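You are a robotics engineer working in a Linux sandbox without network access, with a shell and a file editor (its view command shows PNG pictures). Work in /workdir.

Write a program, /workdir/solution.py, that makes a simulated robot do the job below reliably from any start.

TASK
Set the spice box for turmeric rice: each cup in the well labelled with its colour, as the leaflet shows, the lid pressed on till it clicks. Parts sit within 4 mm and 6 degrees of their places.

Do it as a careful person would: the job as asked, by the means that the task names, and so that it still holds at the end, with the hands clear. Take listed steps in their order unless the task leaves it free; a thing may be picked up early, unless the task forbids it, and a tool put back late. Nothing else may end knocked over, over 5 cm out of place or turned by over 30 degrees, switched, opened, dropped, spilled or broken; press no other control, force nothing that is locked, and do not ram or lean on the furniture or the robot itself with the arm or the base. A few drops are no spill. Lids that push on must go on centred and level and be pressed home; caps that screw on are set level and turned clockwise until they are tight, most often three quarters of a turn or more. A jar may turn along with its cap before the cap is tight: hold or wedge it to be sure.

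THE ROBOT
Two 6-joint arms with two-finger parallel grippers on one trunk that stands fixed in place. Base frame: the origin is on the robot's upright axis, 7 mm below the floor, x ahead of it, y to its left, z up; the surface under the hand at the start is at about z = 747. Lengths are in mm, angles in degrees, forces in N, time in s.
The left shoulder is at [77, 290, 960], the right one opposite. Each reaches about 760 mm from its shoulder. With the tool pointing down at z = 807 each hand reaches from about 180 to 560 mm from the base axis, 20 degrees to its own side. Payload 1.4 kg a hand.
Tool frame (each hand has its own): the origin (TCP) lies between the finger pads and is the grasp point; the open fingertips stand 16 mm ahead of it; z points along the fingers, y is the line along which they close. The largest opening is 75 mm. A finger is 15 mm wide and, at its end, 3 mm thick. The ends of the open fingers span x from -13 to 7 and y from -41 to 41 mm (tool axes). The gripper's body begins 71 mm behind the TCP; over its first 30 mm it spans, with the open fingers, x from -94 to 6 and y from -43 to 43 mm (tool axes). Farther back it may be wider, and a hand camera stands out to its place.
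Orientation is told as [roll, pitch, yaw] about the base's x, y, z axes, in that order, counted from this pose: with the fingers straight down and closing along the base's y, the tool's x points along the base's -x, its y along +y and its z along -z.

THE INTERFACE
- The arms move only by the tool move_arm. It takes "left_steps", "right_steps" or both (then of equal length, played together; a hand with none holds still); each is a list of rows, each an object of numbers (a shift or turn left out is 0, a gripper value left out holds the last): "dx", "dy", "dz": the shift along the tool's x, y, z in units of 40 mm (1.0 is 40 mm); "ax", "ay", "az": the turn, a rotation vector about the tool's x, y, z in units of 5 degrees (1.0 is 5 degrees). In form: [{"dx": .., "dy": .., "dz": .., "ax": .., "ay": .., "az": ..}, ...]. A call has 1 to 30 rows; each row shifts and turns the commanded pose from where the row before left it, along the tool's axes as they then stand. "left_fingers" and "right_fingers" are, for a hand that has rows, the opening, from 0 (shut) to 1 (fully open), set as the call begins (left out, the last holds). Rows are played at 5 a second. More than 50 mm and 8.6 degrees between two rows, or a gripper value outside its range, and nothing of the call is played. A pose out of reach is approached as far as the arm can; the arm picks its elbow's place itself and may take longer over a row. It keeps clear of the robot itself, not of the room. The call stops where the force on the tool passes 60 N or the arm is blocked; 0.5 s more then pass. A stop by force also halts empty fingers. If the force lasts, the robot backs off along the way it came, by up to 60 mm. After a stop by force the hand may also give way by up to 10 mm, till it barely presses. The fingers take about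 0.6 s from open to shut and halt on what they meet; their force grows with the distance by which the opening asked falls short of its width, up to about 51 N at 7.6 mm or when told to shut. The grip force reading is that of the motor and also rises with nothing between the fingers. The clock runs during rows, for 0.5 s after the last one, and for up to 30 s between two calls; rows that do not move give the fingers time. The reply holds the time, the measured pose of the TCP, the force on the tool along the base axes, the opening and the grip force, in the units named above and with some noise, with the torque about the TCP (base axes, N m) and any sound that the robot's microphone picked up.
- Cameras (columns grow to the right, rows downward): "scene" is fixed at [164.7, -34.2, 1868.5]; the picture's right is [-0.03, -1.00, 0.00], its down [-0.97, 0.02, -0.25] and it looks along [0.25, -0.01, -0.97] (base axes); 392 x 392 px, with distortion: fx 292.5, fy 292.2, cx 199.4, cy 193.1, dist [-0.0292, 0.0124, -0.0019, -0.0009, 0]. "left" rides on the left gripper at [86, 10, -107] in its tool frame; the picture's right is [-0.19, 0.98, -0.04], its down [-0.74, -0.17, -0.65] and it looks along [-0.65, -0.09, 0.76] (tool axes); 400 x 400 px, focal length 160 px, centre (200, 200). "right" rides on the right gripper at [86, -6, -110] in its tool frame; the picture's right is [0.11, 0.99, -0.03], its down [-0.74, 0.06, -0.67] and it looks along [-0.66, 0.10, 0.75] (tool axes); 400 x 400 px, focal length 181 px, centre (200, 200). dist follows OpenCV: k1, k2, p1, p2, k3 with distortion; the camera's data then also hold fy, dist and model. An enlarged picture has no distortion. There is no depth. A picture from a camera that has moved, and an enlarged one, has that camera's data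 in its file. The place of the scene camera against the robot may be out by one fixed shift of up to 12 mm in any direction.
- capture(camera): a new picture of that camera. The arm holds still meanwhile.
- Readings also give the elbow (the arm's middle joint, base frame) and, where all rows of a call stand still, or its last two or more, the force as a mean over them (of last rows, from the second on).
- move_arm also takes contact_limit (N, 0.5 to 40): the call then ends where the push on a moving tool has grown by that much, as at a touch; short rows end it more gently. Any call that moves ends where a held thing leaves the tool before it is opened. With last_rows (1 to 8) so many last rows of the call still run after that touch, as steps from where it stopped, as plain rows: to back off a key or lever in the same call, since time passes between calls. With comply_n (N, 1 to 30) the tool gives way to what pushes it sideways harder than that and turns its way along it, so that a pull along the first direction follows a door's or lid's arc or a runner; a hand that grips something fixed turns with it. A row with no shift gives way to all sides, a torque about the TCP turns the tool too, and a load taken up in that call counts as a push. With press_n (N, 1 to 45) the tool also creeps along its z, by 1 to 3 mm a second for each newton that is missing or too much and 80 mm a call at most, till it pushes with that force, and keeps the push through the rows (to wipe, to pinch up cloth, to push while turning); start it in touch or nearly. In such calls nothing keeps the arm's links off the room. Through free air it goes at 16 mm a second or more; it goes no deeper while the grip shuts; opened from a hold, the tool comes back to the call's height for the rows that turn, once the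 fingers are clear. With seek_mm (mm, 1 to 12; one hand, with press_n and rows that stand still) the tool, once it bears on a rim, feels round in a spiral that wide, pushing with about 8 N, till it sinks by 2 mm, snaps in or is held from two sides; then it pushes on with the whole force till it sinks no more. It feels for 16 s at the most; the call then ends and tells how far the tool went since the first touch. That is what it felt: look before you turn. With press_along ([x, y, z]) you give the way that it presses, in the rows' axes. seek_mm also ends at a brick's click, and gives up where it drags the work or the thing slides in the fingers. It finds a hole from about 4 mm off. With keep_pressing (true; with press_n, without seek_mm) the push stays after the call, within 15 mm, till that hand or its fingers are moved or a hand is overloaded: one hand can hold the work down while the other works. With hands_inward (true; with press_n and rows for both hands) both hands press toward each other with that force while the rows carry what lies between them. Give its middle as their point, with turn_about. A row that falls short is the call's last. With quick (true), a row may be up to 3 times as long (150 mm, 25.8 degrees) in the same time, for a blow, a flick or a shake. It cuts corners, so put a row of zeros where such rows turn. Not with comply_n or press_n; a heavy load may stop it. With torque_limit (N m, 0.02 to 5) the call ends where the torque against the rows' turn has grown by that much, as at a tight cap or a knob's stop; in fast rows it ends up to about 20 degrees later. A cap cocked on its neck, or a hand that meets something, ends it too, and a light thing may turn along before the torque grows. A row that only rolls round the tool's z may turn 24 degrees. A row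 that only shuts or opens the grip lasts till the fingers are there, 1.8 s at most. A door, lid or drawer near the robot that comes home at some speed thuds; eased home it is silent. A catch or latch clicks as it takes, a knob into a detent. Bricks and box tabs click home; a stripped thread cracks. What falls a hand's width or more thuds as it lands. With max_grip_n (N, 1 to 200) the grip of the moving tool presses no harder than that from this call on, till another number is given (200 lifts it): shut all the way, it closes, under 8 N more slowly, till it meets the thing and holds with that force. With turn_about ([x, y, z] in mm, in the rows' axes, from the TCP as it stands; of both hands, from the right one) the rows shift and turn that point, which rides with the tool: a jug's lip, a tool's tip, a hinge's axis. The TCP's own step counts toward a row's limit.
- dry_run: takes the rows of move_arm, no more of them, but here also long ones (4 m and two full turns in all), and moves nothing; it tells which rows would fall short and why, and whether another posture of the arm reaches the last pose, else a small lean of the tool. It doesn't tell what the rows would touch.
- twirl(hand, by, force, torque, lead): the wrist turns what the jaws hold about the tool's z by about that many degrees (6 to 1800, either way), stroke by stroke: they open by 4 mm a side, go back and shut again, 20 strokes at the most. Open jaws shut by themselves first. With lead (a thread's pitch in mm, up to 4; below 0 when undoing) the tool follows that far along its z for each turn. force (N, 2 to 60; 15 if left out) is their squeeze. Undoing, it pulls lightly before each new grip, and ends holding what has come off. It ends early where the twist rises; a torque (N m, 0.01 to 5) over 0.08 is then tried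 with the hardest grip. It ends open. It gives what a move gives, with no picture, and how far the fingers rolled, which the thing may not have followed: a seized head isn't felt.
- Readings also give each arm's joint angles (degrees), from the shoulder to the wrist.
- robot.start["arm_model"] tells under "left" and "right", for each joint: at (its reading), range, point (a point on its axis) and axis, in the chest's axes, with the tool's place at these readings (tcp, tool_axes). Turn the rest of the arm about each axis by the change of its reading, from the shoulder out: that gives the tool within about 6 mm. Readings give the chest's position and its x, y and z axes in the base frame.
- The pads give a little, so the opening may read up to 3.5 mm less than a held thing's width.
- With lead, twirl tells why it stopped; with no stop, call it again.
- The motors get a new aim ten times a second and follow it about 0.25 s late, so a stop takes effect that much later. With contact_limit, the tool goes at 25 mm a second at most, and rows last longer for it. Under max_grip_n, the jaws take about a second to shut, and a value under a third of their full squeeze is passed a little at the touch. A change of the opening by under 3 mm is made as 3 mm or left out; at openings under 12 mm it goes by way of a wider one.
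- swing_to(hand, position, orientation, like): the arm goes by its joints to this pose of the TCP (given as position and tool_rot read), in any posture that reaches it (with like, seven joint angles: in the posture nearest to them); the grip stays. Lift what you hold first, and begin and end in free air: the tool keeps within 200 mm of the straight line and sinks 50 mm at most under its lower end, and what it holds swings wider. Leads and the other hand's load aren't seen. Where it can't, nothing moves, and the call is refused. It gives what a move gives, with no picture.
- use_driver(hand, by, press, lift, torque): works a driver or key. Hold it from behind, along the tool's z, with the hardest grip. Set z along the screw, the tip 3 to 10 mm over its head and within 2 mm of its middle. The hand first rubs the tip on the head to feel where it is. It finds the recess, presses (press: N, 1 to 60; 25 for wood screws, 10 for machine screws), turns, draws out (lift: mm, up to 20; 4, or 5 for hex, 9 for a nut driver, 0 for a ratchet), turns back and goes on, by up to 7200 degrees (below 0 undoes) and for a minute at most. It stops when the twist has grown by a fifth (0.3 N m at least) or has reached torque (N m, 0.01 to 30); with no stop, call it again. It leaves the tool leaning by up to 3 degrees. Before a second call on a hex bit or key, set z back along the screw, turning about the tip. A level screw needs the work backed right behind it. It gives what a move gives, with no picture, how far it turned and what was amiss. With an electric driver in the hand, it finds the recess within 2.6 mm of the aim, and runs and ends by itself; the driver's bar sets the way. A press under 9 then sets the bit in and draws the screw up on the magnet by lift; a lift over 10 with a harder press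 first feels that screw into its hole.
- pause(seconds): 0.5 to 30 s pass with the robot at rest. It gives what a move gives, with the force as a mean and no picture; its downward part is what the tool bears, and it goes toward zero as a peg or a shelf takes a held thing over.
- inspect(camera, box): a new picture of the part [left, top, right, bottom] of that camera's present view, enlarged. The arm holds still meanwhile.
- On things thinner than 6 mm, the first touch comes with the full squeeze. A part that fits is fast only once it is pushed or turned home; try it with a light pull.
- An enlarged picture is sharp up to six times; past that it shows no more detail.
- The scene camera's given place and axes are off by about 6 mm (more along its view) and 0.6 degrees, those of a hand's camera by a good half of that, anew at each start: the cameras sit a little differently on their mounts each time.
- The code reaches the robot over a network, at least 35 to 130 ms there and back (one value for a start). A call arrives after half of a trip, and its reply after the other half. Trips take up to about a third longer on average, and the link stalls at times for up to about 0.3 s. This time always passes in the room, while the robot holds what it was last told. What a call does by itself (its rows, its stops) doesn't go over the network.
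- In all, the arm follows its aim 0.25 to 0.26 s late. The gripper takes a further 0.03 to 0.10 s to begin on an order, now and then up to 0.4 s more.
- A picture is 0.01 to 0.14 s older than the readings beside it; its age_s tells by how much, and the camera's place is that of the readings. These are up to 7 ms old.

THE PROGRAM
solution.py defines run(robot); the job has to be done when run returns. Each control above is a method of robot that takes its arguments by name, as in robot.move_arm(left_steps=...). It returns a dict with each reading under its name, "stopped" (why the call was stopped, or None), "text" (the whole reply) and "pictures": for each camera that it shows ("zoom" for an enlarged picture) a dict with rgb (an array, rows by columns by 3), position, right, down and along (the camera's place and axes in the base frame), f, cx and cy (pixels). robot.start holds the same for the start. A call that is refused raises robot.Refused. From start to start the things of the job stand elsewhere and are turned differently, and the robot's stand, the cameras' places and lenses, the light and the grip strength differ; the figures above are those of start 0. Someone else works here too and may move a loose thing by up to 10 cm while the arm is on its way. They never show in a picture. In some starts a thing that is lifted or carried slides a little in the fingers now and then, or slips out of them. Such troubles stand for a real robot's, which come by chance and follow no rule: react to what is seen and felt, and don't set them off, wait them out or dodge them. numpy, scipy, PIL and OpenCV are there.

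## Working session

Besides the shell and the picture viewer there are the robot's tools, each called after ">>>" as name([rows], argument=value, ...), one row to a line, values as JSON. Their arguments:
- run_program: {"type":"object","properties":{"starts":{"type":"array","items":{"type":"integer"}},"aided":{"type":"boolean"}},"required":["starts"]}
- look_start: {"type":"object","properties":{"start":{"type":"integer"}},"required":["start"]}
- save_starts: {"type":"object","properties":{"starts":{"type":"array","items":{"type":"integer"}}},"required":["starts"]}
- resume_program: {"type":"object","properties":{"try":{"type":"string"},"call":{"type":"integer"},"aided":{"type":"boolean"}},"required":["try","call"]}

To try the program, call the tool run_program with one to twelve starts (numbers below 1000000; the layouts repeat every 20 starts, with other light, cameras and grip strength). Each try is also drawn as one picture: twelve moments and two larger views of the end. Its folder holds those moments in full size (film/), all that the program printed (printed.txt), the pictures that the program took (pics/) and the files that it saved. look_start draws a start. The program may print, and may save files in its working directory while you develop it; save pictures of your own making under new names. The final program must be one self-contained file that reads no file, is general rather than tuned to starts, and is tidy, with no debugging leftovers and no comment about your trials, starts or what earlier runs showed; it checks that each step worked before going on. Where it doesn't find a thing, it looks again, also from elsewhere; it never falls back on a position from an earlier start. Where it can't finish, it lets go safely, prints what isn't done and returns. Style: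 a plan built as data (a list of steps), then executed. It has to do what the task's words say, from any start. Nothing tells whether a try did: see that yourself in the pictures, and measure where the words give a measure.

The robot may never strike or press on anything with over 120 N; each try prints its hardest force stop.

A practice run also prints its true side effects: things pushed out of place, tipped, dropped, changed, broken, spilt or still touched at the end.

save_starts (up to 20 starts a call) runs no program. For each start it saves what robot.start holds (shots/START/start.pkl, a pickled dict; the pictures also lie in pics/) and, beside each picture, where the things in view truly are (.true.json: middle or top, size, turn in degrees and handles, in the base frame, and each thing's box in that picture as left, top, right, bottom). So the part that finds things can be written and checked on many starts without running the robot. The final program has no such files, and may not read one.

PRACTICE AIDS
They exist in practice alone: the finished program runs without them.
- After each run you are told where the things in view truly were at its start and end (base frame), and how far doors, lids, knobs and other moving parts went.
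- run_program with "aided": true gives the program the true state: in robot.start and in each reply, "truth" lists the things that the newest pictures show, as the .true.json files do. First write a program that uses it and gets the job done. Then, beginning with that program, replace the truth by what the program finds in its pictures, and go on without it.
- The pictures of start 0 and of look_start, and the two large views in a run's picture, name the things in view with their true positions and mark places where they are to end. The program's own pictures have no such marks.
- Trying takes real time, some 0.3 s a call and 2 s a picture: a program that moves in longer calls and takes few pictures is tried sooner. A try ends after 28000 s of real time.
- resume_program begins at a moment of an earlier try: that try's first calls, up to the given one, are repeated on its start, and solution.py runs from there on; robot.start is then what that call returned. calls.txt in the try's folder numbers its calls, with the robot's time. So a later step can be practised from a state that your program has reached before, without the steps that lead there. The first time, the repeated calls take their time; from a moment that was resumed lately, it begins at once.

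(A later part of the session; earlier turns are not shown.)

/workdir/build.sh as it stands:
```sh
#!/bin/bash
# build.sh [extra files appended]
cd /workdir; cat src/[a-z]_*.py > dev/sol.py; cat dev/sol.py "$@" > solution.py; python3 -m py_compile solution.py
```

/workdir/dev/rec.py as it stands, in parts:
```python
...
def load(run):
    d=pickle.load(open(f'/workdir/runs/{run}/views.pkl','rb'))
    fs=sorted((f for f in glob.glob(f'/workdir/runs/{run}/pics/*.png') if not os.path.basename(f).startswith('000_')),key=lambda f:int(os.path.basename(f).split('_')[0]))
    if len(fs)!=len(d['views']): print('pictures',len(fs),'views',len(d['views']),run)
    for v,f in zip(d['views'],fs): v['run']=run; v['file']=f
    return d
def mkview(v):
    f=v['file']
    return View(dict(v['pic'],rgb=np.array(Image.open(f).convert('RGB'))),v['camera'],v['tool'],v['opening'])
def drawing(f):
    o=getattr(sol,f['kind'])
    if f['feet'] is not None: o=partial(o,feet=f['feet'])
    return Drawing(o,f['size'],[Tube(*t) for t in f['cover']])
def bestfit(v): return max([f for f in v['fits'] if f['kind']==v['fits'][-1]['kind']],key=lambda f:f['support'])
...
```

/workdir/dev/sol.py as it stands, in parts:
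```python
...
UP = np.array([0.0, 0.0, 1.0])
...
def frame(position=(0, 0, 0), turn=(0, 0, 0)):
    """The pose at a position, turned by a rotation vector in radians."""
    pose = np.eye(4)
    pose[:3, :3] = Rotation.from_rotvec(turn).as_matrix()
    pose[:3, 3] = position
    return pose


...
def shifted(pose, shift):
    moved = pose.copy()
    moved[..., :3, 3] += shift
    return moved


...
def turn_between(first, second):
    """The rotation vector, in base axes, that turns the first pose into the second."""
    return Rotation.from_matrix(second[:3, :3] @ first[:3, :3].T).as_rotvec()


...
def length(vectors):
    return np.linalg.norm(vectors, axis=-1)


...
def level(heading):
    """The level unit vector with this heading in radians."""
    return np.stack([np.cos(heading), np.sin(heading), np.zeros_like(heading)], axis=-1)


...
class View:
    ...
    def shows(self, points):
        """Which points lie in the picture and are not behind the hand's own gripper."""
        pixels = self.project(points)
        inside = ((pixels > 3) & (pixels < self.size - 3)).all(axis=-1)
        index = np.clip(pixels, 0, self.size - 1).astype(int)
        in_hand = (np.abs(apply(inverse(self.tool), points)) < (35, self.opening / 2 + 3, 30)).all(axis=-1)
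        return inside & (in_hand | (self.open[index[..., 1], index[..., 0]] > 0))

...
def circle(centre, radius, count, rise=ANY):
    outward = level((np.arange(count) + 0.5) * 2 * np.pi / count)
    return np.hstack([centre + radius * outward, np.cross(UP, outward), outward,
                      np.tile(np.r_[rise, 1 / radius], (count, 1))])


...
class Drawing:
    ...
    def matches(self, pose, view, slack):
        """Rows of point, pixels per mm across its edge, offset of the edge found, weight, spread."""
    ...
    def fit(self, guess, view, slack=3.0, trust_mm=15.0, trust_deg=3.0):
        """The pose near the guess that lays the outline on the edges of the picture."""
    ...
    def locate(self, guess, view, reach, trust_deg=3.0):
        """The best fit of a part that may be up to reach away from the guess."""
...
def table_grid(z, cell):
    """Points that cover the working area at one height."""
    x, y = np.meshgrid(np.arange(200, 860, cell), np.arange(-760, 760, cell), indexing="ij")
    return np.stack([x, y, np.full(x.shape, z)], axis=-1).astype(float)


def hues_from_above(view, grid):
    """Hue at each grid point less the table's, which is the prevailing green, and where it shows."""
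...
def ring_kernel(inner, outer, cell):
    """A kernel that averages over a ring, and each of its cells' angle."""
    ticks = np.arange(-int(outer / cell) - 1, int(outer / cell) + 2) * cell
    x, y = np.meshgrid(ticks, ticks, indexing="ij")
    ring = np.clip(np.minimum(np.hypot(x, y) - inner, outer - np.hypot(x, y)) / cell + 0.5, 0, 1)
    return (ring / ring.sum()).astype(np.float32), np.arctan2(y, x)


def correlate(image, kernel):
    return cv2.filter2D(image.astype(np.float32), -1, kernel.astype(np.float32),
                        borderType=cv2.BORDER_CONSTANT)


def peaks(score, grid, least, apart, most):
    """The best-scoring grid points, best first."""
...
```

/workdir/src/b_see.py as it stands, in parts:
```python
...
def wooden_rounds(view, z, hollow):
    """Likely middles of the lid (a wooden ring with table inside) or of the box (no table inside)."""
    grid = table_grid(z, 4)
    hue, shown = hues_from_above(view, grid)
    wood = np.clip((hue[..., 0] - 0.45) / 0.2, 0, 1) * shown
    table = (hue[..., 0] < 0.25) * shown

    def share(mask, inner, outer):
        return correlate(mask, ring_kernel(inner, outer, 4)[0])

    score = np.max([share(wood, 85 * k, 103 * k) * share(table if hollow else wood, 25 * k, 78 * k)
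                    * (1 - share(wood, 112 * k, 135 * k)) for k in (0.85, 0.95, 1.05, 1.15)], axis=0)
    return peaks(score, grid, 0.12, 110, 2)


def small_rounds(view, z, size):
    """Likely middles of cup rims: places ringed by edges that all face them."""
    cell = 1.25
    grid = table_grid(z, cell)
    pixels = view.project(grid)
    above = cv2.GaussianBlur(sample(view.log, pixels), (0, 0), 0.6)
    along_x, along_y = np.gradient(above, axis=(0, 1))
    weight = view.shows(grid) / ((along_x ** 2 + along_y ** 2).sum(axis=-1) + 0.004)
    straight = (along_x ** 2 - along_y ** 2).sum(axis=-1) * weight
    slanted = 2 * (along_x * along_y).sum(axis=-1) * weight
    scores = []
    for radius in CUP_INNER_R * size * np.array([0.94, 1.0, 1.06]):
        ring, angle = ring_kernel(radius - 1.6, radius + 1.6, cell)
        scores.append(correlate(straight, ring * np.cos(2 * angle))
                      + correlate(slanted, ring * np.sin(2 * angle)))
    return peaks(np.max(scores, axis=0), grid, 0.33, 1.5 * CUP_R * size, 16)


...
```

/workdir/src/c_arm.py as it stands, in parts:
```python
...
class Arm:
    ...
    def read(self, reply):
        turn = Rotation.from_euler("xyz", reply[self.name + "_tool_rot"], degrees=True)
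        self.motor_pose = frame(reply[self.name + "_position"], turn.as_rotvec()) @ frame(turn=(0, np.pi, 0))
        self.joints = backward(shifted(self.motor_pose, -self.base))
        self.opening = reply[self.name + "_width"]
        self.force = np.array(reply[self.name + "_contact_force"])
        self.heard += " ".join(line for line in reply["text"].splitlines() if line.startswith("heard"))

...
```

```bash
cd /workdir && for r in 013_start5 013_start6 013_start9; do echo == $r; grep -n -B3 -A6 -m1 '!! see_box' runs/$r/log.txt | cut -c1-170; grep 'fit_box_near' runs/$r/log.txt | tail -n +10 | head -8 | cut -c1-120; done; for r in 013_start5 013_start6 013_start9 013_start16; do grep -E 'see_box|>> place_cup|>> fit_lid' runs/$r/log.txt | awk '{ if ($2==">>") printf "\n"; else printf "%s ", substr($5,2,3)}'; done
```

```text
== 013_start5
541-[412]       TRUTH peanut cup [489.0, -24.0, 778.0] tilt 1 yaw 123.0
542-[412]    see_cup cup sup 0.96/166 at [489.8 -10.8 762.9] lean 0.5
543-[412]    see_held top in tool [-4.6   0.24 -3.82] lean 0.5
544:[413]   !! see_box the box is not where it was box sup 0.57/382 at [464.9  46.1 734.2] lean 0.1
545-[413]   !! offset_from_seat the box is not where it was box sup 0.57/382 at [464.9  46.1 734.2] lean 0.1
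546-[413]   !! steer_in the box is not where it was box sup 0.57/382 at [464.9  46.1 734.2] lean 0.1
547-[413]   !! seat_cup the box is not where it was box sup 0.57/382 at [464.9  46.1 734.2] lean 0.1
548-[413]   !! place_cup the box is not where it was box sup 0.57/382 at [464.9  46.1 734.2] lean 0.1
549-[413] >> recover .
550-[414] >> find_box .
== 013_start6
424-[372] >> let_go left 3.00
425-[376]    let_go done None
426-[376] >> check_seated . left curry leaf
427:[377]   !! see_box the box is not where it was box sup 0.56/643 at [546.1  81.1 747.6] lean 0.3
428-[377]   !! check_seated the box is not where it was box sup 0.56/643 at [546.1  81.1 747.6] lean 0.3
429-[377]   !! seat_cup the box is not where it was box sup 0.56/643 at [546.1  81.1 747.6] lean 0.3
430-[377]   !! place_cup the box is not where it was box sup 0.56/643 at [546.1  81.1 747.6] lean 0.3
431-[377] >> recover .
432-[377] >> find_box .
433-[379]    wooden_rounds []
== 013_start9
667-[563]    let_go done None
668-[563] >> check_seated . right peanut
669-[564]       TRUTH peanut cup [466.0, 12.0, 777.0] tilt 0 yaw 33.0
670:[564]   !! see_box the box is not where it was box sup 0.59/566 at [512.9  67.4 744.9] lean 0.4
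671-[564]   !! check_seated the box is not where it was box sup 0.59/566 at [512.9  67.4 744.9] lean 0.4
672-[564]   !! seat_cup the box is not where it was box sup 0.59/566 at [512.9  67.4 744.9] lean 0.4
673-[564]   !! place_cup the box is not where it was box sup 0.59/566 at [512.9  67.4 744.9] lean 0.4
674-[564] >> recover .
675-[564] >> find_box .
676-[567]    wooden_rounds [array([512.  ,  64.  , 796.62])]
[568]    fit_box_near box sup 0.66/755 at [513.8  66.  746.8] lean 0.4

.89 .88 .88 .84 .86 .88 .86 .88 .86 
.84 .86 .85 .83 .83 .84 .81 .83 .82 
.84 .89 .84 .75 .72 .73 .73 .75 .73 .72 .69 .68 .79 
.80 .81 .79 .68 .73 .68 .70 .72 .71 .73 .74 .70 
.79 .78 .76 .66 .74 .75 .75 .72 .73 .73 .66 
.70 .72 .68 .67 .68 .68 .69 .69 .67 .69 .69 .70 .74 .72 
.78 .75 .73 ox 
.84 .85 .85 .77 .79 .78 .81 .71 
.76 .77 .80 .72 .71 .72 .73 .71 .73 .72 .78 .73 .66 
.71 .69 .70 .67 .68 .69 .70 .68 .70 .70 .69 .73 .65 
.70 .68 .70 .63 .68 .67 .63 .63 ox 
.90 .90 .90 .89 .88 .88 .87 .89 .81 
.84 .83 .87 .88 .83 .86 .85 .82 .84 .80 
.79 .80 .80 .74 .76 .71 .74 .73 .69 .71 .70 .69 .76 
.85 .84 .84 .72 .79 .78 .80 .77 .72 
.74 .77 .76 .70 .70 .70 .70 .71 .74 .74 .76 .65 
.69 .73 .69 .65 .62 .62 .63 .70 
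.76 .77 .75 .65 .66 .66 .64 .65 .66 .64 .64 ox 
.78 .77 .76 .69 .66 .64 .64 .63 .60 
.68 .67 .65 .61 .63 .61 .63 .63 .65 .65 .66 
.91 .92 .91 .87 .88 .90 .88 .86 .86 .89 
.90 .91 .88 .85 .85 .84 .87 .84 .80 .89 
.93 .93 .88 .83 .83 .86 .82 .83 .76 .70 .90 
.85 .84 .84 .78 .84 .83 .82 .84 .82 .85 .85 .85 .79 
.80 .81 .77 .71 .72 .72 .72 .72 .74 .77 .71 .77 .74 
.91 .91 .87 .79 .74 .75 .74 .76 .75 .72 .90 
.81 .79 .77 .70 .70 .71 .70 .66 .69 
.77 .74 .73 .71 .67 .68 .71 .70 .72 .72 .72 .74 
```

View /workdir/runs/013_start9/film.png

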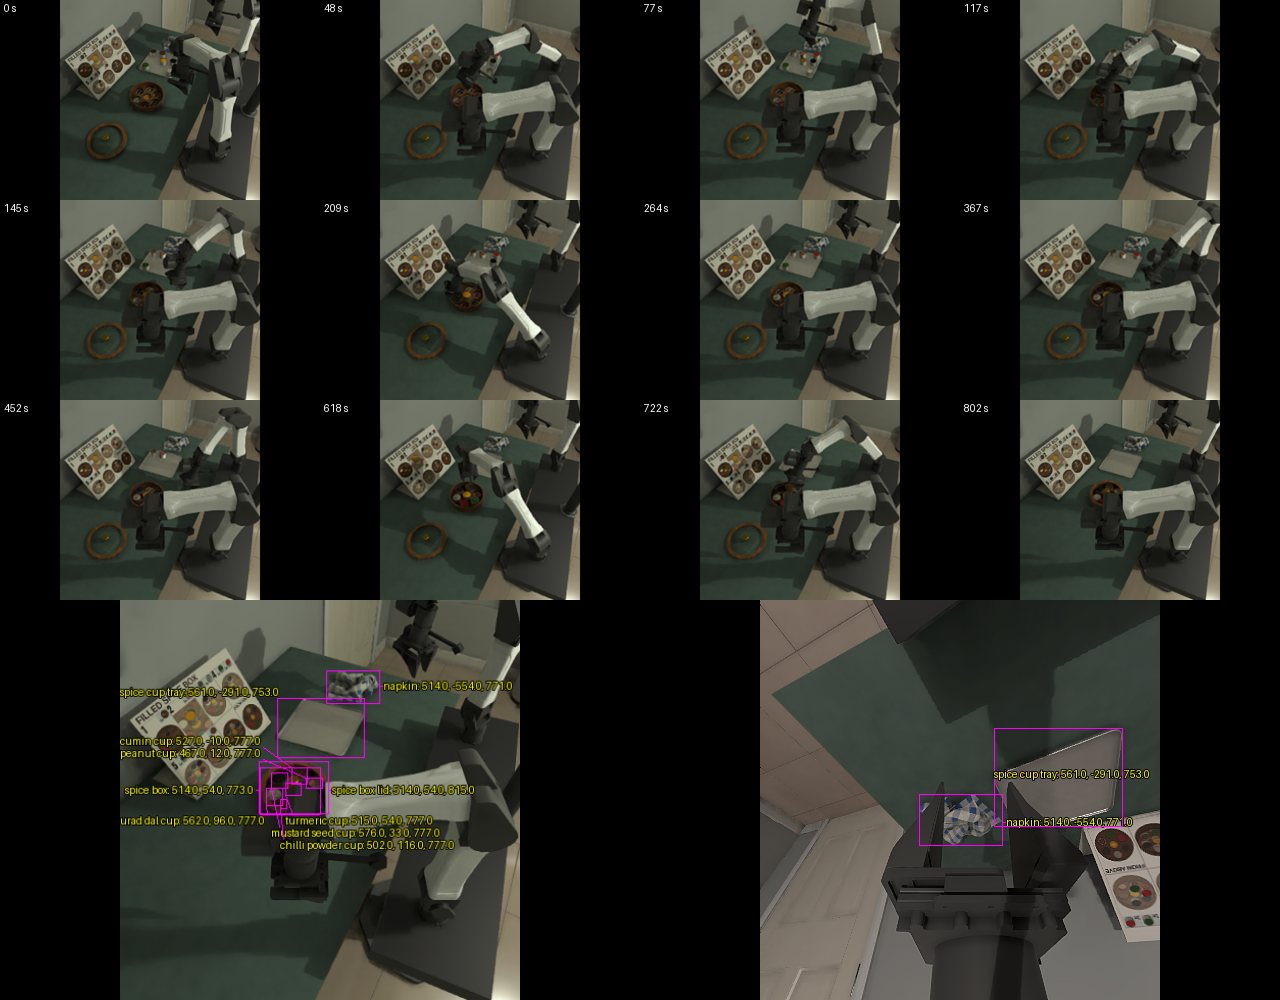

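```bash
cd /workdir && grep -E 'wooden_rounds' runs/013_start6/log.txt | tail -n +4 | head -8 | cut -c1-100;  grep -E 'wooden_rounds' runs/013_start5/log.txt | tail -n +4 | head -8 | cut -c1-100; python3 dev/rec.py 3 640 013_start5 413 416 013_start6 377 379 013_start9 564 568
```

```text
[8]    wooden_rounds []
[11]    wooden_rounds [array([532.,  92., 795.])]
[36]    wooden_rounds [array([484.  , 440.  , 760.24])]
[379]    wooden_rounds []
[381]    wooden_rounds []
[383]    wooden_rounds []
[386]    wooden_rounds []
[389]    wooden_rounds []
[416]    wooden_rounds []
[418]    wooden_rounds []
[420]    wooden_rounds []
[422]    wooden_rounds []
[424]    wooden_rounds []
[426]    wooden_rounds []
[428]    wooden_rounds []
[430]    wooden_rounds []
```

View /tmp/m.png

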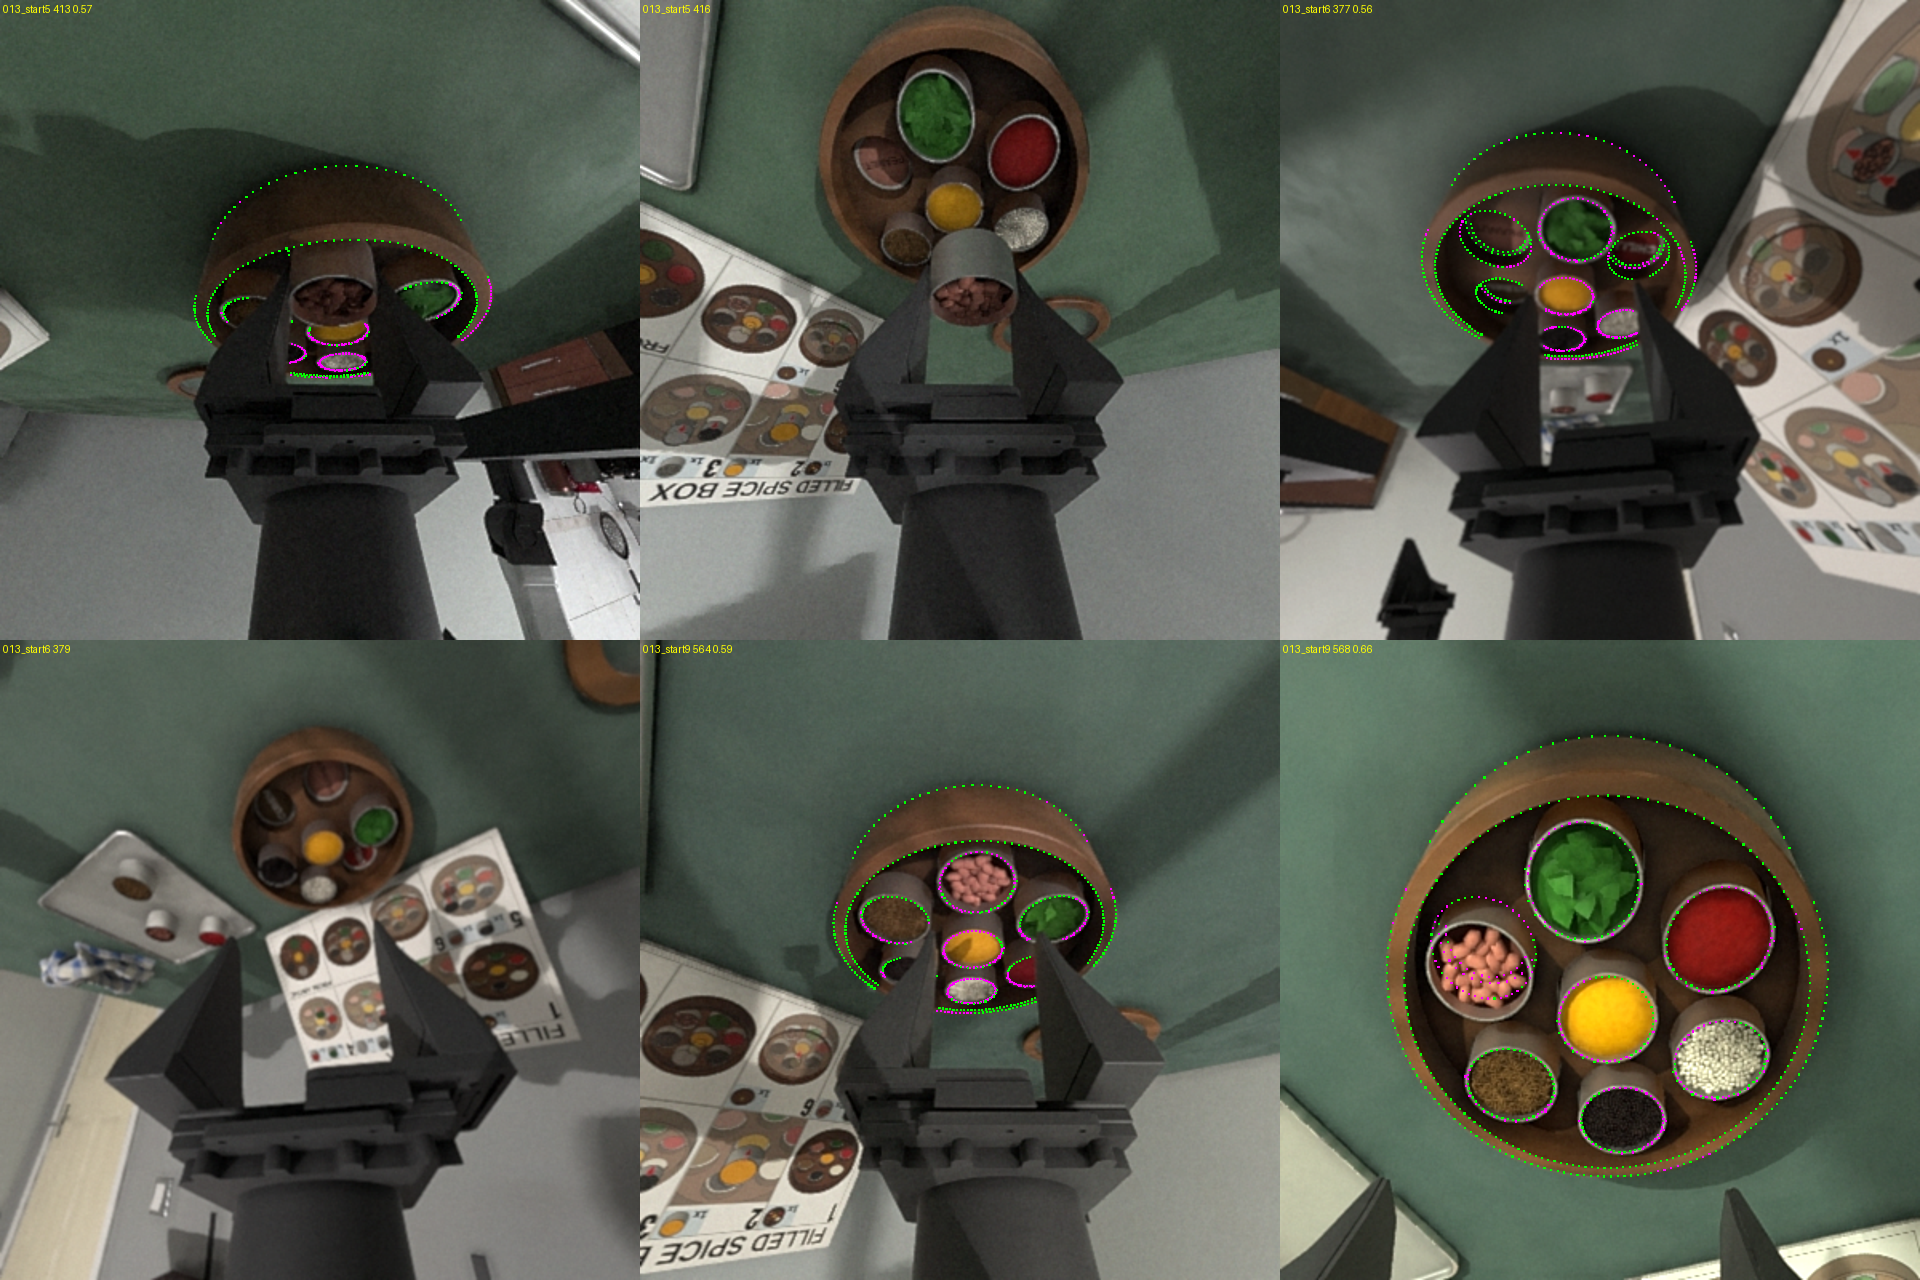

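```bash
cd /workdir && cat > dev/t8.py <<'E'
from rec import *
def wr(view, z, hollow):
    grid = table_grid(z, 4)
    hue, shown = hues_from_above(view, grid)
    def share(mask, inner, outer):
        return correlate(mask, ring_kernel(inner, outer, 4)[0])
    scores=[]
    for redder in (0.25,0.36,0.52):
        wood = np.clip(3*(hue[..., 0]/redder - 0.85), 0, 1) * shown
        table = (length(hue) < 0.55*redder) * shown
        for k in (0.85, 0.95, 1.05, 1.15):
            scores.append(share(wood, 85 * k, 103 * k) * share(table if hollow else shown&~table, 25 * k, 78 * k)* (1 - share(wood, 112 * k, 135 * k)))
    score=np.max(scores,axis=0)
    P=peaks(score, grid, 0.12, 110, 3)
    return P,[score[(grid==p).all(-1)][0] for p in P]
for run in sys.argv[1:]:
    d=load(run);out=[]
    for v in d['views']:
        if ('wide_view' in v['who'] or v['who'][-2:]==['find_box','look']) and not v['fits'] and (v['n']<60 or v['n']%3==0 or len(out)<12):
            view=mkview(v)
            for name,h,hollow in (('spice box',50,False),('spice box lid',13,True)):
                c=np.array(d['truth'][name]['centre'])
                if hollow and c[2]-v['table_z']>50: c=np.array(next(w['truth'][name]['centre'] for w in d['views'] if w['truth'] and name in w['truth']))
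                z=v['table_z']+h
                vis=view.shows(circle(np.r_[c[:2],z],95,40)[:,:3]).mean()
                if vis<.6: continue
                P,S=wr(view,z,hollow)
                out.append('%d%s v%.1f '%(v['n'],'L' if hollow else 'B',vis)+' '.join('%s%.2f'%('T' if length(p[:2]-c[:2])<60 else 'f',s) for p,s in zip(P,S)))
    print(run,' | '.join(out))
E
python3 dev/t8.py 011_start2 011_start3 013_start5 013_start6 013_start9 013_start16
```

```text
011_start2 4B v1.0 T0.98 f0.31 f0.28 | 25B v1.0 T0.98 f0.41 f0.29 | 28L v0.8 T0.69 f0.30 f0.17 | 54B v0.6 f0.44 f0.27 T0.25
011_start3 4B v1.0 T0.96 f0.50 f0.29 | 25B v1.0 T0.93 f0.61 f0.20 | 28L v1.0 T0.88 f0.25 f0.20 | 32B v1.0 T0.90 f0.61 f0.55 | 32L v0.8 T0.56 f0.24 f0.19 | 43B v0.8 T0.69 f0.54 f0.54 | 49B v0.6 f0.61 f0.55 f0.31
013_start5 4B v1.0 T0.90 f0.58 f0.28 | 25B v1.0 T0.98 f0.57 f0.24 | 28L v1.0 T0.95 f0.26 f0.20 | 31B v0.9 T0.85 f0.45 f0.39 | 34B v1.0 T0.92 f0.50 f0.35 | 34L v0.7 T0.38 f0.24 f0.19 | 416B v0.9 T0.73 f0.56 f0.28 | 418B v0.9 T0.72 f0.25 f0.19 | 420B v0.9 T0.69 f0.47 f0.28 | 420L v1.0 T0.74 f0.24 f0.17 | 426B v0.9 T0.61 f0.58 f0.28 | 428B v0.9 T0.72 f0.56 f0.31 | 432B v0.9 T0.69 f0.45 f0.28 | 432L v1.0 T0.78 f0.24 f0.17 | 438B v0.9 T0.61 f0.57 f0.28 | 444B v0.9 T0.69 f0.47 f0.29 | 444L v1.0 T0.77 f0.24 f0.17 | 450B v0.9 T0.61 f0.58 f0.28 | 456B v0.9 T0.68 f0.45 f0.29 | 456L v1.0 T0.77 f0.24 f0.17 | 462B v0.9 T0.60 f0.58 f0.30
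013_start6 4B v1.0 T0.93 f0.50 f0.32 | 6B v1.0 T0.92 f0.53 f0.30 | 8B v1.0 T0.95 f0.44 f0.38 | 11B v1.0 T0.76 f0.40 f0.30 | 33B v1.0 T0.92 f0.53 f0.32 | 36L v1.0 T0.88 f0.23 f0.19 | 39B v1.0 T0.86 f0.54 f0.38 | 42B v0.9 T0.84 f0.40 f0.29 | 379B v1.0 T0.92 f0.53 f0.36 | 381B v1.0 T0.91 f0.53 f0.34 | 383B v1.0 T0.92 f0.45 f0.31 | 386B v0.9 T0.82 f0.39 f0.22 | 405B v1.0 T0.91 f0.54 f0.34 | 429B v1.0 T0.91 f0.55 f0.34 | 453B v1.0 T0.91 f0.53 f0.34
013_start9 4B v1.0 T0.94 f0.26 f0.21 | 25B v1.0 T0.94 f0.47 f0.30 | 28L v1.0 T0.86 f0.24 f0.22 | 31B v0.8 T0.75 f0.55 f0.34 | 34B v0.8 T0.68 f0.48 f0.26 | 567B v1.0 T0.94 f0.47 f0.30 | 570B v0.8 T0.75 f0.54 f0.14 | 572B v1.0 T0.89 f0.40 f0.26
013_start16 4B v1.0 T0.92 f0.53 f0.32 | 25B v1.0 T0.93 f0.58 f0.38 | 28B v0.6 T0.56 f0.43 f0.42 | 28L v1.0 T0.86 f0.21 f0.17 | 31B v1.0 T0.87 f0.51 f0.36 | 34B v1.0 T0.87 f0.32 f0.30
```

```bash
cd /workdir && python3 - <<'E'
p='src/b_see.py';s=open(p).read()
old=s[s.index("    wood = np.clip((hue[..., 0] - 0.45)"):s.index("def small_rounds")]
new='''
    def share(mask, inner, outer):
        return correlate(mask, ring_kernel(inner, outer, 4)[0])

    scores = []
    for redder in (0.25, 0.36, 0.52):
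        wood = np.clip(3 * (hue[..., 0] / redder - 0.85), 0, 1) * shown
        inside = ((length(hue) < 0.55 * redder) == hollow) * shown
        scores += [share(wood, 85 * k, 103 * k) * share(inside, 25 * k, 78 * k)
                   * (1 - share(wood, 112 * k, 135 * k)) for k in (0.85, 0.95, 1.05, 1.15)]
    return peaks(np.max(scores, axis=0), grid, 0.3, 110, 2)


'''
s=s.replace(old,new);open(p,'w').write(s)
E
for r in 013_start9 013_start16; do echo == $r; sed -n '/>> fit_lid/,$p' runs/$r/log.txt | grep -v -E 'see_box' | cut -c1-170; done
```

```text
== 013_start9
[626] >> fit_lid .
[626] >> take . (left, 23.00, 0.31) 0.21 [584.  412.7 747.1] . 43.90 30.28 55.00 200
[630]    see_lid lid sup 0.84/273 at [585.1 410.4 745.8] lean 1.2
[632]    settle left err [-2.   -0.19 -4.96] rot [-0.28  0.65  0.  ]
[633]    see_lid lid sup 0.83/262 at [584.7 409.8 745.4] lean 1.1
[634]    settle left err [-0.52 -0.37 -2.46] rot [-0.16  0.17 -0.1 ]
[635]    see_lid lid sup 0.82/262 at [584.4 410.  745.8] lean 1.1
[637]    settle left err [-0.55  0.32 -1.  ] rot [ 0.31 -0.13 -0.07]
[638]    see_lid lid sup 0.85/263 at [584.5 409.9 746.1] lean 1.1
[640]    settle left err [-0.97  0.27 -1.41] rot [ 0.08  0.02 -0.04]
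[641]    see_lid lid sup 0.81/249 at [583.6 409.5 744.6] lean 1.0
[642]    shut (30.3, 'size', np.float64(48.4))
[643]    see_lid lid sup 0.85/249 at [583.6 410.7 744.8] lean 1.0
[643]    see_held top in tool [-1.89 -0.03  1.09] lean 1.0
[645]    settle left err [-1.7  -0.15 -4.09] rot [-0.09  0.7   0.07]
[646]       TRUTH spice box lid [592.0, 391.0, 811.0] tilt 1 yaw -26.0
[646]    see_lid lid sup 0.80/249 at [581.7 409.9 787.3] lean 1.2
[646]    see_held top in tool [-1.95  0.01  1.11] lean 1.2
[646]    take done None
[649]       TRUTH spice box lid [511.0, 55.0, 839.0] tilt 1 yaw -65.0
[649]    see_lid lid sup 0.73/249 at [510.1  66.3 815.9] lean 0.9
[649]    see_held top in tool [-1.81 -0.02  1.01] lean 0.9
[653]    settle left err [ 0.31 -0.32  2.39] rot [-0.09 -0.27  0.33]
[654]       TRUTH spice box lid [514.0, 53.0, 846.0] tilt 1 yaw -65.0
[654]    see_lid lid sup 0.77/249 at [515.1  65.2 822.8] lean 0.8
[654]    see_held top in tool [-1.86  0.07  1.11] lean 0.8
[656]    settle left err [ 0.16 -0.54  1.65] rot [-0.01  0.01 -0.04]
[657]       TRUTH spice box lid [515.0, 53.0, 834.0] tilt 1 yaw -66.0
[657]    see_lid lid sup 0.77/249 at [515.8  66.  810.9] lean 0.9
[657]    see_held top in tool [-1.84  0.01  1.03] lean 0.9
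[659]    settle left err [-0.81 -0.8   2.04] rot [ 0.02  0.02 -0.13]
[659] >> steer_in . left [ 0.   0.  44.5] . 5.55
[660]       TRUTH spice box lid [514.0, 54.0, 827.0] tilt 1 yaw -66.0
[660]    see_lid lid sup 0.81/248 at [515.4  66.3 802.8] lean 0.9
[660]    see_held top in tool [-1.82  0.06  1.02] lean 0.9
[661]    offset_from_seat [-0.35 -0.66 13.48]  lag [ 0.4  0.6 -1.4]
[663]       TRUTH spice box lid [515.0, 54.0, 820.0] tilt 1 yaw -66.0
[663]    see_lid lid sup 0.79/248 at [515.4  66.9 796.5] lean 0.9
[663]    see_held top in tool [-1.83  0.04  1.06] lean 0.9
[664]    offset_from_seat [ 0.07 -0.15  7.47]  lag [ 0.9  0.4 -1. ]
[666]       TRUTH spice box lid [515.0, 54.0, 817.0] tilt 0 yaw -66.0
[666]    see_lid lid sup 0.82/247 at [515.2  66.7 793.7] lean 0.5
[666]    see_held top in tool [-1.82  0.07  1.04] lean 0.5
[667]    offset_from_seat [-0.3  -0.33  4.92]  lag [ 0.7  1.  -1.7]
[669]    see_lid lid sup 0.81/247 at [515.5  66.8 792.7] lean 0.4
[669]    see_held top in tool [-1.83  0.07  1.04] lean 0.4
[670]    offset_from_seat [-0.21 -0.29  4.1 ]  lag [ 0.4  1.2 -4.2]
[672]    see_lid lid sup 0.81/247 at [515.7  66.8 792.3] lean 0.4
[672]    see_held top in tool [-1.82  0.09  1.01] lean 0.4
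[673]    offset_from_seat [-0.1  -0.2   4.02]  lag [ 0.4  1.5 -7.3]
[673]    steer_in done None
[673] >> press_home . left
[674]    push ((array([515.85,  67.03, 828.13]), array([-0., -0., -6.])), array([ 2.7, -1.5,  5.9]), array([-1.17, -1.09, -1.89]), array([ 0.21,  0.12, -0.12]))
[675]    see_lid lid sup 0.82/247 at [514.   66.1 790.1] lean 0.3
[675]    see_held top in tool [-1.83  0.06  1.02] lean 0.3
[676]    offset_from_seat [-0.2  -0.12  3.7 ]  lag [1.7 0.9 2.2]
[677]    push ((array([514.18,  66.12, 825.88]), array([ -0.,  -0., -12.])), array([-1.9,  0.4, 10.7]), array([-0.72, -0.52, -1.93]), array([ 0.09, -0.01, -0.04]))
[678]    see_lid lid sup 0.80/247 at [512.3  65.1 788.2] lean 0.5
[678]    see_held top in tool [-1.82  0.04  1.01] lean 0.5
[679]    offset_from_seat [-0.28 -0.12  3.66]  lag [1.6 1.1 1.8]
[680]    REPLY move_arm None ['heard: snap']
[680]    push ((array([512.6 ,  65.03, 824.1 ]), array([ -0.,  -0., -18.])), array([ 1.4, -1. , 17.7]), array([-0.93, -0.55, -2.52]), array([0.07, 0.05, 0.01]))
[681]       TRUTH spice box lid [514.0, 54.0, 815.0] tilt 0 yaw -66.0
[681]    see_lid lid sup 0.80/247 at [511.2  64.9 785.9] lean 0.7
[681]    see_held top in tool [-1.82  0.1   0.98] lean 0.7
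[682]    offset_from_seat [-0.49 -0.2   2.57]  lag [1.  0.3 2.4]
[683]    press_home done None
[683] >> let_go left 12.00
[687]    let_go done None
[687]    fit_lid done None
[688] END real 1012 s
== 013_start16
[580] >> fit_lid .
[580] >> take . (left, 23.00, 0.31) 0.38 [490.  471.9 734.3] . 44.80 30.90 55.00 200
[584]    see_lid lid sup 0.92/251 at [490.  469.3 734.2] lean 0.6
[586]    settle left err [-0.08 -0.25 -0.11] rot [-0.03 -0.15 -0.11]
[587]    see_lid lid sup 0.92/258 at [490.  469.1 734.5] lean 0.6
[588]    settle left err [ 0.88 -0.16  0.6 ] rot [ 0.04 -0.34 -0.11]
[589]    see_lid lid sup 0.85/244 at [489.8 469.2 734.7] lean 0.5
[590]    shut (30.4, 'size', np.float64(49.4))
[591]    see_lid lid sup 0.87/244 at [489.8 469.3 734.9] lean 0.6
[591]    see_held top in tool [-2.07  0.7   1.25] lean 0.6
[593]    settle left err [-1.13 -1.01 -2.18] rot [-0.17  0.44 -0.08]
[594]       TRUTH spice box lid [488.0, 464.0, 797.0] tilt 1 yaw 121.0
[594]    see_lid lid sup 0.73/244 at [487.6 468.2 777.6] lean 0.9
[594]    see_held top in tool [-1.87  0.62  1.29] lean 0.9
[594]    take done None
[597]       TRUTH spice box lid [536.0, 84.0, 830.0] tilt 0 yaw 75.0
[597]    see_lid lid sup 0.73/245 at [538.7  85.4 811.3] lean 0.4
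[597]    see_held top in tool [-2.04  0.62  1.27] lean 0.4
[600]    settle left err [-0.63  0.06 -1.13] rot [-0.1   0.25  0.1 ]
[601]       TRUTH spice box lid [536.0, 84.0, 828.0] tilt 0 yaw 75.0
[601]    see_lid lid sup 0.71/245 at [538.8  85.3 809.4] lean 0.5
[601]    see_held top in tool [-2.06  0.63  1.25] lean 0.5
[604]    settle left err [-0.76  0.57 -0.54] rot [ 0.15  0.18 -0.14]
[605]       TRUTH spice box lid [536.0, 84.0, 818.0] tilt 1 yaw 75.0
[605]    see_lid lid sup 0.74/245 at [539.4  86.3 799. ] lean 0.5
[605]    see_held top in tool [-2.05  0.61  1.26] lean 0.5
[607]    settle left err [ 0.34 -0.05  1.68] rot [ 0.05 -0.02 -0.14]
[607] >> steer_in . left [ 0.   0.  44.5] . 5.66
[608]       TRUTH spice box lid [537.0, 83.0, 811.0] tilt 1 yaw 75.0
[608]    see_lid lid sup 0.78/245 at [541.3  86.2 792.5] lean 0.6
[608]    see_held top in tool [-2.07  0.63  1.25] lean 0.6
[609]    offset_from_seat [ 0.01 -0.51 13.51]  lag [-0.5  0.5 -2. ]
[611]       TRUTH spice box lid [536.0, 84.0, 807.0] tilt 0 yaw 75.0
[611]    see_lid lid sup 0.82/245 at [539.3  87.2 787.9] lean 0.4
[611]    see_held top in tool [-2.07  0.67  1.26] lean 0.4
[612]    offset_from_seat [-1.52  0.21  9.06]  lag [ 1.4 -0.1 -0.8]
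[614]       TRUTH spice box lid [537.0, 84.0, 805.0] tilt 0 yaw 75.0
[614]    see_lid lid sup 0.81/245 at [540.7  86.7 786.1] lean 0.3
[614]    see_held top in tool [-2.07  0.66  1.23] lean 0.3
[615]    offset_from_seat [-0.34 -0.24  7.15]  lag [1.2 0.4 0.1]
[617]       TRUTH spice box lid [537.0, 84.0, 803.0] tilt 0 yaw 75.0
[617]    see_lid lid sup 0.84/245 at [540.8  87.  784.2] lean 0.3
[617]    see_held top in tool [-2.08  0.73  1.26] lean 0.3
[618]    offset_from_seat [-0.35  0.2   5.18]  lag [ 1.3  0.3 -1.5]
[620]    see_lid lid sup 0.81/245 at [541.   86.8 783.1] lean 0.4
[620]    see_held top in tool [-2.08  0.68  1.23] lean 0.4
[621]    offset_from_seat [-0.12  0.11  4.55]  lag [ 1.5  0.3 -4.1]
[623]    see_lid lid sup 0.80/247 at [540.8  86.7 782.4] lean 0.1
[623]    see_held top in tool [-2.08  0.65  1.24] lean 0.1
[624]    offset_from_seat [-0.09 -0.09  3.87]  lag [ 1.4  0.4 -7. ]
[624]    steer_in done None
[624] >> press_home . left
[625]    push ((array([540.87,  86.65, 819.27]), array([-0., -0., -6.])), array([-2.6,  1.9,  6.5]), array([-1.04, -0.17, -1.54]), array([ 0.1,  0.2, -0.1]))
[626]    see_lid lid sup 0.80/247 at [539.5  86.2 780.8] lean 0.3
[626]    see_held top in tool [-2.07  0.67  1.25] lean 0.3
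[627]    offset_from_seat [-0.42 -0.19  3.68]  lag [1.2 0.7 1.7]
[628]    push ((array([539.68,  86.  , 817.54]), array([ -0.,  -0., -12.])), array([ 2.3, -0.7, 12.6]), array([-1.15, -0.51, -1.31]), array([ 0.08, -0.02, -0.09]))
[629]       TRUTH spice box lid [537.0, 84.0, 801.0] tilt 0 yaw 75.0
[629]    see_lid lid sup 0.81/247 at [538.4  85.7 779.8] lean 0.4
[629]    see_held top in tool [-2.07  0.7   1.24] lean 0.4
[630]    offset_from_seat [-0.59 -0.18  3.57]  lag [1.1 0.4 1.2]
[631]    REPLY move_arm None ['heard: snap']
[631]    push ((array([538.62,  85.6 , 816.39]), array([ -0.,  -0., -18.])), array([ 0. ,  1.6, 17.3]), array([-1.08, -0.1 , -2.26]), array([ 0.24,  0.38, -0.1 ]))
[632]    see_lid lid sup 0.79/247 at [537.   85.6 777.6] lean 0.7
[632]    see_held top in tool [-2.08  0.66  1.22] lean 0.7
[633]    offset_from_seat [-0.47  0.14  2.64]  lag [1.2 0.1 2.3]
[634]    press_home done None
[634] >> let_go left 12.00
[638]    let_go done None
[638]    fit_lid done None
[639] END real 931 s
```

```bash
cd /workdir && cat > dev/t9.py <<'E'
from rec import *
rng=np.random.default_rng(0)
def sups(D,pose,view):
    m=D.matches(pose,view,.35)
    if len(m)<20: return np.zeros(3)
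    return np.array([((np.abs(m[:,6])<k*m[:,8])*np.minimum(2*m[:,7],1)).mean() for k in(.8,1.3,1.8)])
T=[];F=[];Rr=[]
for run in sys.argv[1:]:
    d=load(run)
    vs=[v for v in d['views'] if 'see_box' in v['who'] and v['fits']]
    for v in vs[::3]:
        view=mkview(v);f0=bestfit(v);D=drawing(f0)
        T.append(sups(D,f0['pose'],view))
        g=shifted(f0['pose'],rng.uniform(25,100)*level(rng.uniform(0,7)))
        f=D.locate(g,view,16)
        if length((f.pose-f0['pose'])[:3,3])>3: F.append(sups(D,f.pose,view))
        g=f0['pose']@frame(turn=rng.uniform(.15,.5)*UP)
        f=D.fit(g,view,2.5)
        if length(turn_between(f.pose,f0['pose']))>.03: Rr.append(sups(D,f.pose,view))
for n,x in (('true',T),('shifted',F),('turned',Rr)): print(n,len(x));print(np.percentile(x,[0,5,50,95,100],axis=0).T)
E
./build.sh; python3 dev/t9.py 013_start5 013_start6 013_start9 013_start16
```

```text
true 100
[[0.56 0.64 0.75 0.9  0.93]
 [0.74 0.76 0.87 0.95 0.97]
 [0.76 0.84 0.93 0.97 0.98]]
shifted 99
[[0.17 0.2  0.27 0.42 0.5 ]
 [0.23 0.27 0.36 0.53 0.59]
 [0.29 0.34 0.44 0.59 0.67]]
turned 100
[[0.23 0.33 0.49 0.62 0.69]
 [0.27 0.39 0.58 0.71 0.78]
 [0.32 0.48 0.64 0.77 0.83]]
```

```bash
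cd /workdir && cat > dev/sumry.py <<'E'
import sys,re,glob
for d in sys.argv[1:]:
  for f in sorted(glob.glob(f'/workdir/runs/{d}*/log.txt')):
    L=open(f).read().split('\n');out=[];n=0;last=None
    for l in L:
        if 'calibrate' in l: out.append('cal '+' '.join(re.search(r'dia (\S+) \(true \[?(\S+?)[,)].*misfit (\S+)',l).groups()))
        elif 'best_assignment' in l: out.append(re.search(r'lead (\S+?)\'',l).group(0)[:-1])
        elif 'RING_BAD' in l: out.append('RING_BAD')
        elif '>> take ' in l: m=re.search(r'\((\w)\w+, (\d+)\S+, (\S+)\)',l);out.append('\n   take%s%s/%.0f'%(m[1].upper(),m[2],float(m[3])*57.3) if 0 else '%s%s/%.0f'%(m[1].upper(),m[2],float(m[3])*57.3))
        elif '>> set_down' in l: out.append('down')
        elif '>> slide_box' in l: out.append('SLIDE')
        elif '>> steer_in' in l: n=0
        elif 'offset_from_seat [' in l: n+=1
        elif 'steer_in done' in l: out.append('in%d;'%n)
        elif '  push (' in l: last=re.search(r'-(\d+)\.\]\)\)',l)[1]
        elif 'press_home done' in l: out.append('push'+last)
        elif 'REPLY' in l and 'snap' not in l: out.append('{'+l[:150]+'}')
        elif '!!' in l:
            k=l.split()[0]
            if not any(o.startswith('!!'+k) for o in out[-1:]): out.append('!!'+k+' '.join(l.split()[2:])[:90])
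        elif 'END' in l or 'Error' in l: out.append(l)
    print(f.split('/')[-2],' '.join(out))
E
python3 dev/sumry.py 013; grep -h -E 'check_seated done' runs/013*/log.txt | cut -c1-70 | paste - - ; sed -n '/>> set_down/,+40p' runs/013_start9/log.txt | head -42 | cut -c1-150
```

```text
013_start16 cal 212.2 213.0 0.82 lead 0.23 lead 0.40 R17/24 down L17/15 in5; R17/12 down L17/24 in5; R17/12 down L17/27 in6; R17/12 down L17/12 in8; R17/12 down L17/12 in8; L17/30 in6; R17/24 in4; L23/18 in6; push18 [639] END real 931 s
013_start5 cal 204.1 205.0 1.05 lead 0.29 lead 0.60 R17/18 in4; R17/24 in4; R17/30 in8; R17/15 in7; R17/12 in6; R17/27 in9; R17/18 !![413]see_box the box is not where it was box sup 0.57/382 at [464.9 46.1 734.2] lean 0.1 !![426]find_box the box was not found !![438]find_box the box was not found !![450]find_box the box was not found !![462]find_box the box was not found [462] END real 680 s
013_start6 cal 214.9 212.0 1.28 lead 0.33 lead 0.51 R17/12 down L17/18 in3; R17/12 down L17/30 in8; R17/21 down L17/24 in8; R17/12 down L17/15 in4; !![377]see_box the box is not where it was box sup 0.56/643 at [546.1 81.1 747.6] lean 0.3 !![400]find_box the box was not found !![424]find_box the box was not found !![448]find_box the box was not found !![472]find_box the box was not found [472] END real 717 s
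013_start9 cal 207.9 210.0 1.04 lead 0.23 lead 0.54 R17/27 in4; R17/12 down L17/24 in5; R17/12 down L17/24 in8; R17/30 down L17/12 in4; R17/12 down L17/12 in7; R17/30 down L17/24 in3; R17/15 in7; !![564]see_box the box is not where it was box sup 0.59/566 at [512.9 67.4 744.9] lean 0.4 lead 999.46 R17/24 in4; L23/18 in5; push18 [688] END real 1012 s
[127]    check_seated done [-0.35  0.81  0.37]	[207]    check_seated done [-0.14 -0.04  0.16]
[294]    check_seated done [-0.04 -0.36  0.41]	[384]    check_seated done [-0.44  1.05  0.8 ]
[468]    check_seated done [0.05 1.36 0.96]	[529]    check_seated done [-0.64  0.05  0.35]
[580]    check_seated done [-1.   -0.03  0.81]	[96]    check_seated done [-0.48 -0.85  0.39]
[143]    check_seated done [-0.35 -1.37  1.11]	[203]    check_seated done [-0.22 -0.75  0.66]
[263]    check_seated done [-0.71  0.54  1.05]	[315]    check_seated done [-1.1   0.51  0.74]
[381]    check_seated done [-0.8   0.31  0.4 ]	[127]    check_seated done [-1.08  1.49  0.61]
[219]    check_seated done [-0.2   0.13  1.17]	[308]    check_seated done [0.32 0.07 1.34]
[95]    check_seated done [ 0.09 -0.1   0.57]	[173]    check_seated done [-1.67  0.96  1.05]
[265]    check_seated done [-0.27  0.98  0.68]	[340]    check_seated done [-0.31 -0.55  0.54]
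[432]    check_seated done [-0.38 -0.79 -0.08]	[505]    check_seated done [-0.46  0.11  0.41]
[626]    check_seated done [-0.05  0.07  0.82]	
[107] >> set_down . urad dal [345.  -35.  746.2] 0.75
[111]       TRUTH urad dal cup [344.0, -42.0, 797.0] tilt 0 yaw 9.0
[111]    see_cup cup sup 0.75/186 at [345.4 -33.6 774.3] lean 0.3
[111]    see_held top in tool [-2.79  0.15 -1.33] lean 0.3
[112]    settle right err [ 0.14 -0.05  2.47] rot [ 0.28 -0.05 -0.03]
[116] >> let_go right 6.00
[120]    let_go done None
[120]    set_down done None
[120] >> take . (left, 17.00, 0.42) -0.86 [345.7 -33.5 743.2] . 34.92 48.45 60.45 25
[125]       TRUTH urad dal cup [344.0, -42.0, 765.0] tilt 0 yaw 9.0
[125]    see_cup cup sup 0.77/186 at [344.5 -37.7 747.7] lean 0.6
[126]    settle left err [-0.28  0.32  0.67] rot [-0.23  0.09 -0.11]
[127]    see_cup cup sup 0.83/186 at [343.9 -38.  747.4] lean 0.6
[128]    settle left err [-0.41  0.69  0.89] rot [-0.16  0.16 -0.11]
[129]    see_cup cup sup 0.88/186 at [343.5 -37.8 746.9] lean 0.6
[130]    shut (48.0, 'size', np.float64(48.4))
[131]    see_cup cup sup 0.81/186 at [343.4 -37.9 746.8] lean 0.6
[131]    see_held top in tool [-5.51  0.13 -0.91] lean 0.6
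[132]    settle left err [-0.79  1.66 -3.48] rot [ 0.47  0.37 -0.18]
[133]       TRUTH urad dal cup [343.0, -40.0, 807.0] tilt 1 yaw 9.0
[133]    see_cup cup sup 0.76/186 at [342.8 -36.2 788.9] lean 0.5
[133]    see_held top in tool [-5.61  0.09 -0.82] lean 0.5
[133]    take done None
[133] >> seat_cup . urad dal 0.60
[137]       TRUTH urad dal cup [561.0, 93.0, 837.0] tilt 0 yaw 92.0
[137]    see_cup cup sup 0.67/186 at [561.1 109.4 816.6] lean 0.4
[137]    see_held top in tool [-5.55  0.09 -0.9 ] lean 0.4
[138]    see_box box sup 0.84/528 at [515.8  70.2 744.9] lean 0.1
[140]    settle left err [-0.21  0.44 -0.9 ] rot [-0.18  0.02 -0.  ]
[141]       TRUTH urad dal cup [564.0, 97.0, 833.0] tilt 0 yaw 92.0
[141]    see_cup cup sup 0.69/186 at [563.  113.7 812.2] lean 0.1
[141]    see_held top in tool [-5.55  0.09 -0.9 ] lean 0.1
[142]    see_box box sup 0.83/509 at [515.3  69.8 745. ] lean 0.1
[145]    settle left err [-0.48 -0.73 -2.53] rot [0.13 0.28 0.1 ]
[146]       TRUTH urad dal cup [564.0, 98.0, 819.0] tilt 1 yaw 93.0
[146]    see_cup cup sup 0.71/186 at [561.7 113.  798.1] lean 0.5
[146]    see_held top in tool [-5.54  0.1  -0.9 ] lean 0.5
[147]    see_box box sup 0.87/479 at [514.   68.4 744.6] lean 0.1
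[150]    settle left err [-1.6   0.34 -2.41] rot [0.14 0.42 0.04]
[150] >> steer_in . left [63.6  0.  12. ] . 13.12
[151]       TRUTH urad dal cup [562.0, 97.0, 794.0] tilt 1 yaw 93.0
[188] >> set_down . mustard seed [290.  -75.  746.2] 0.77
```

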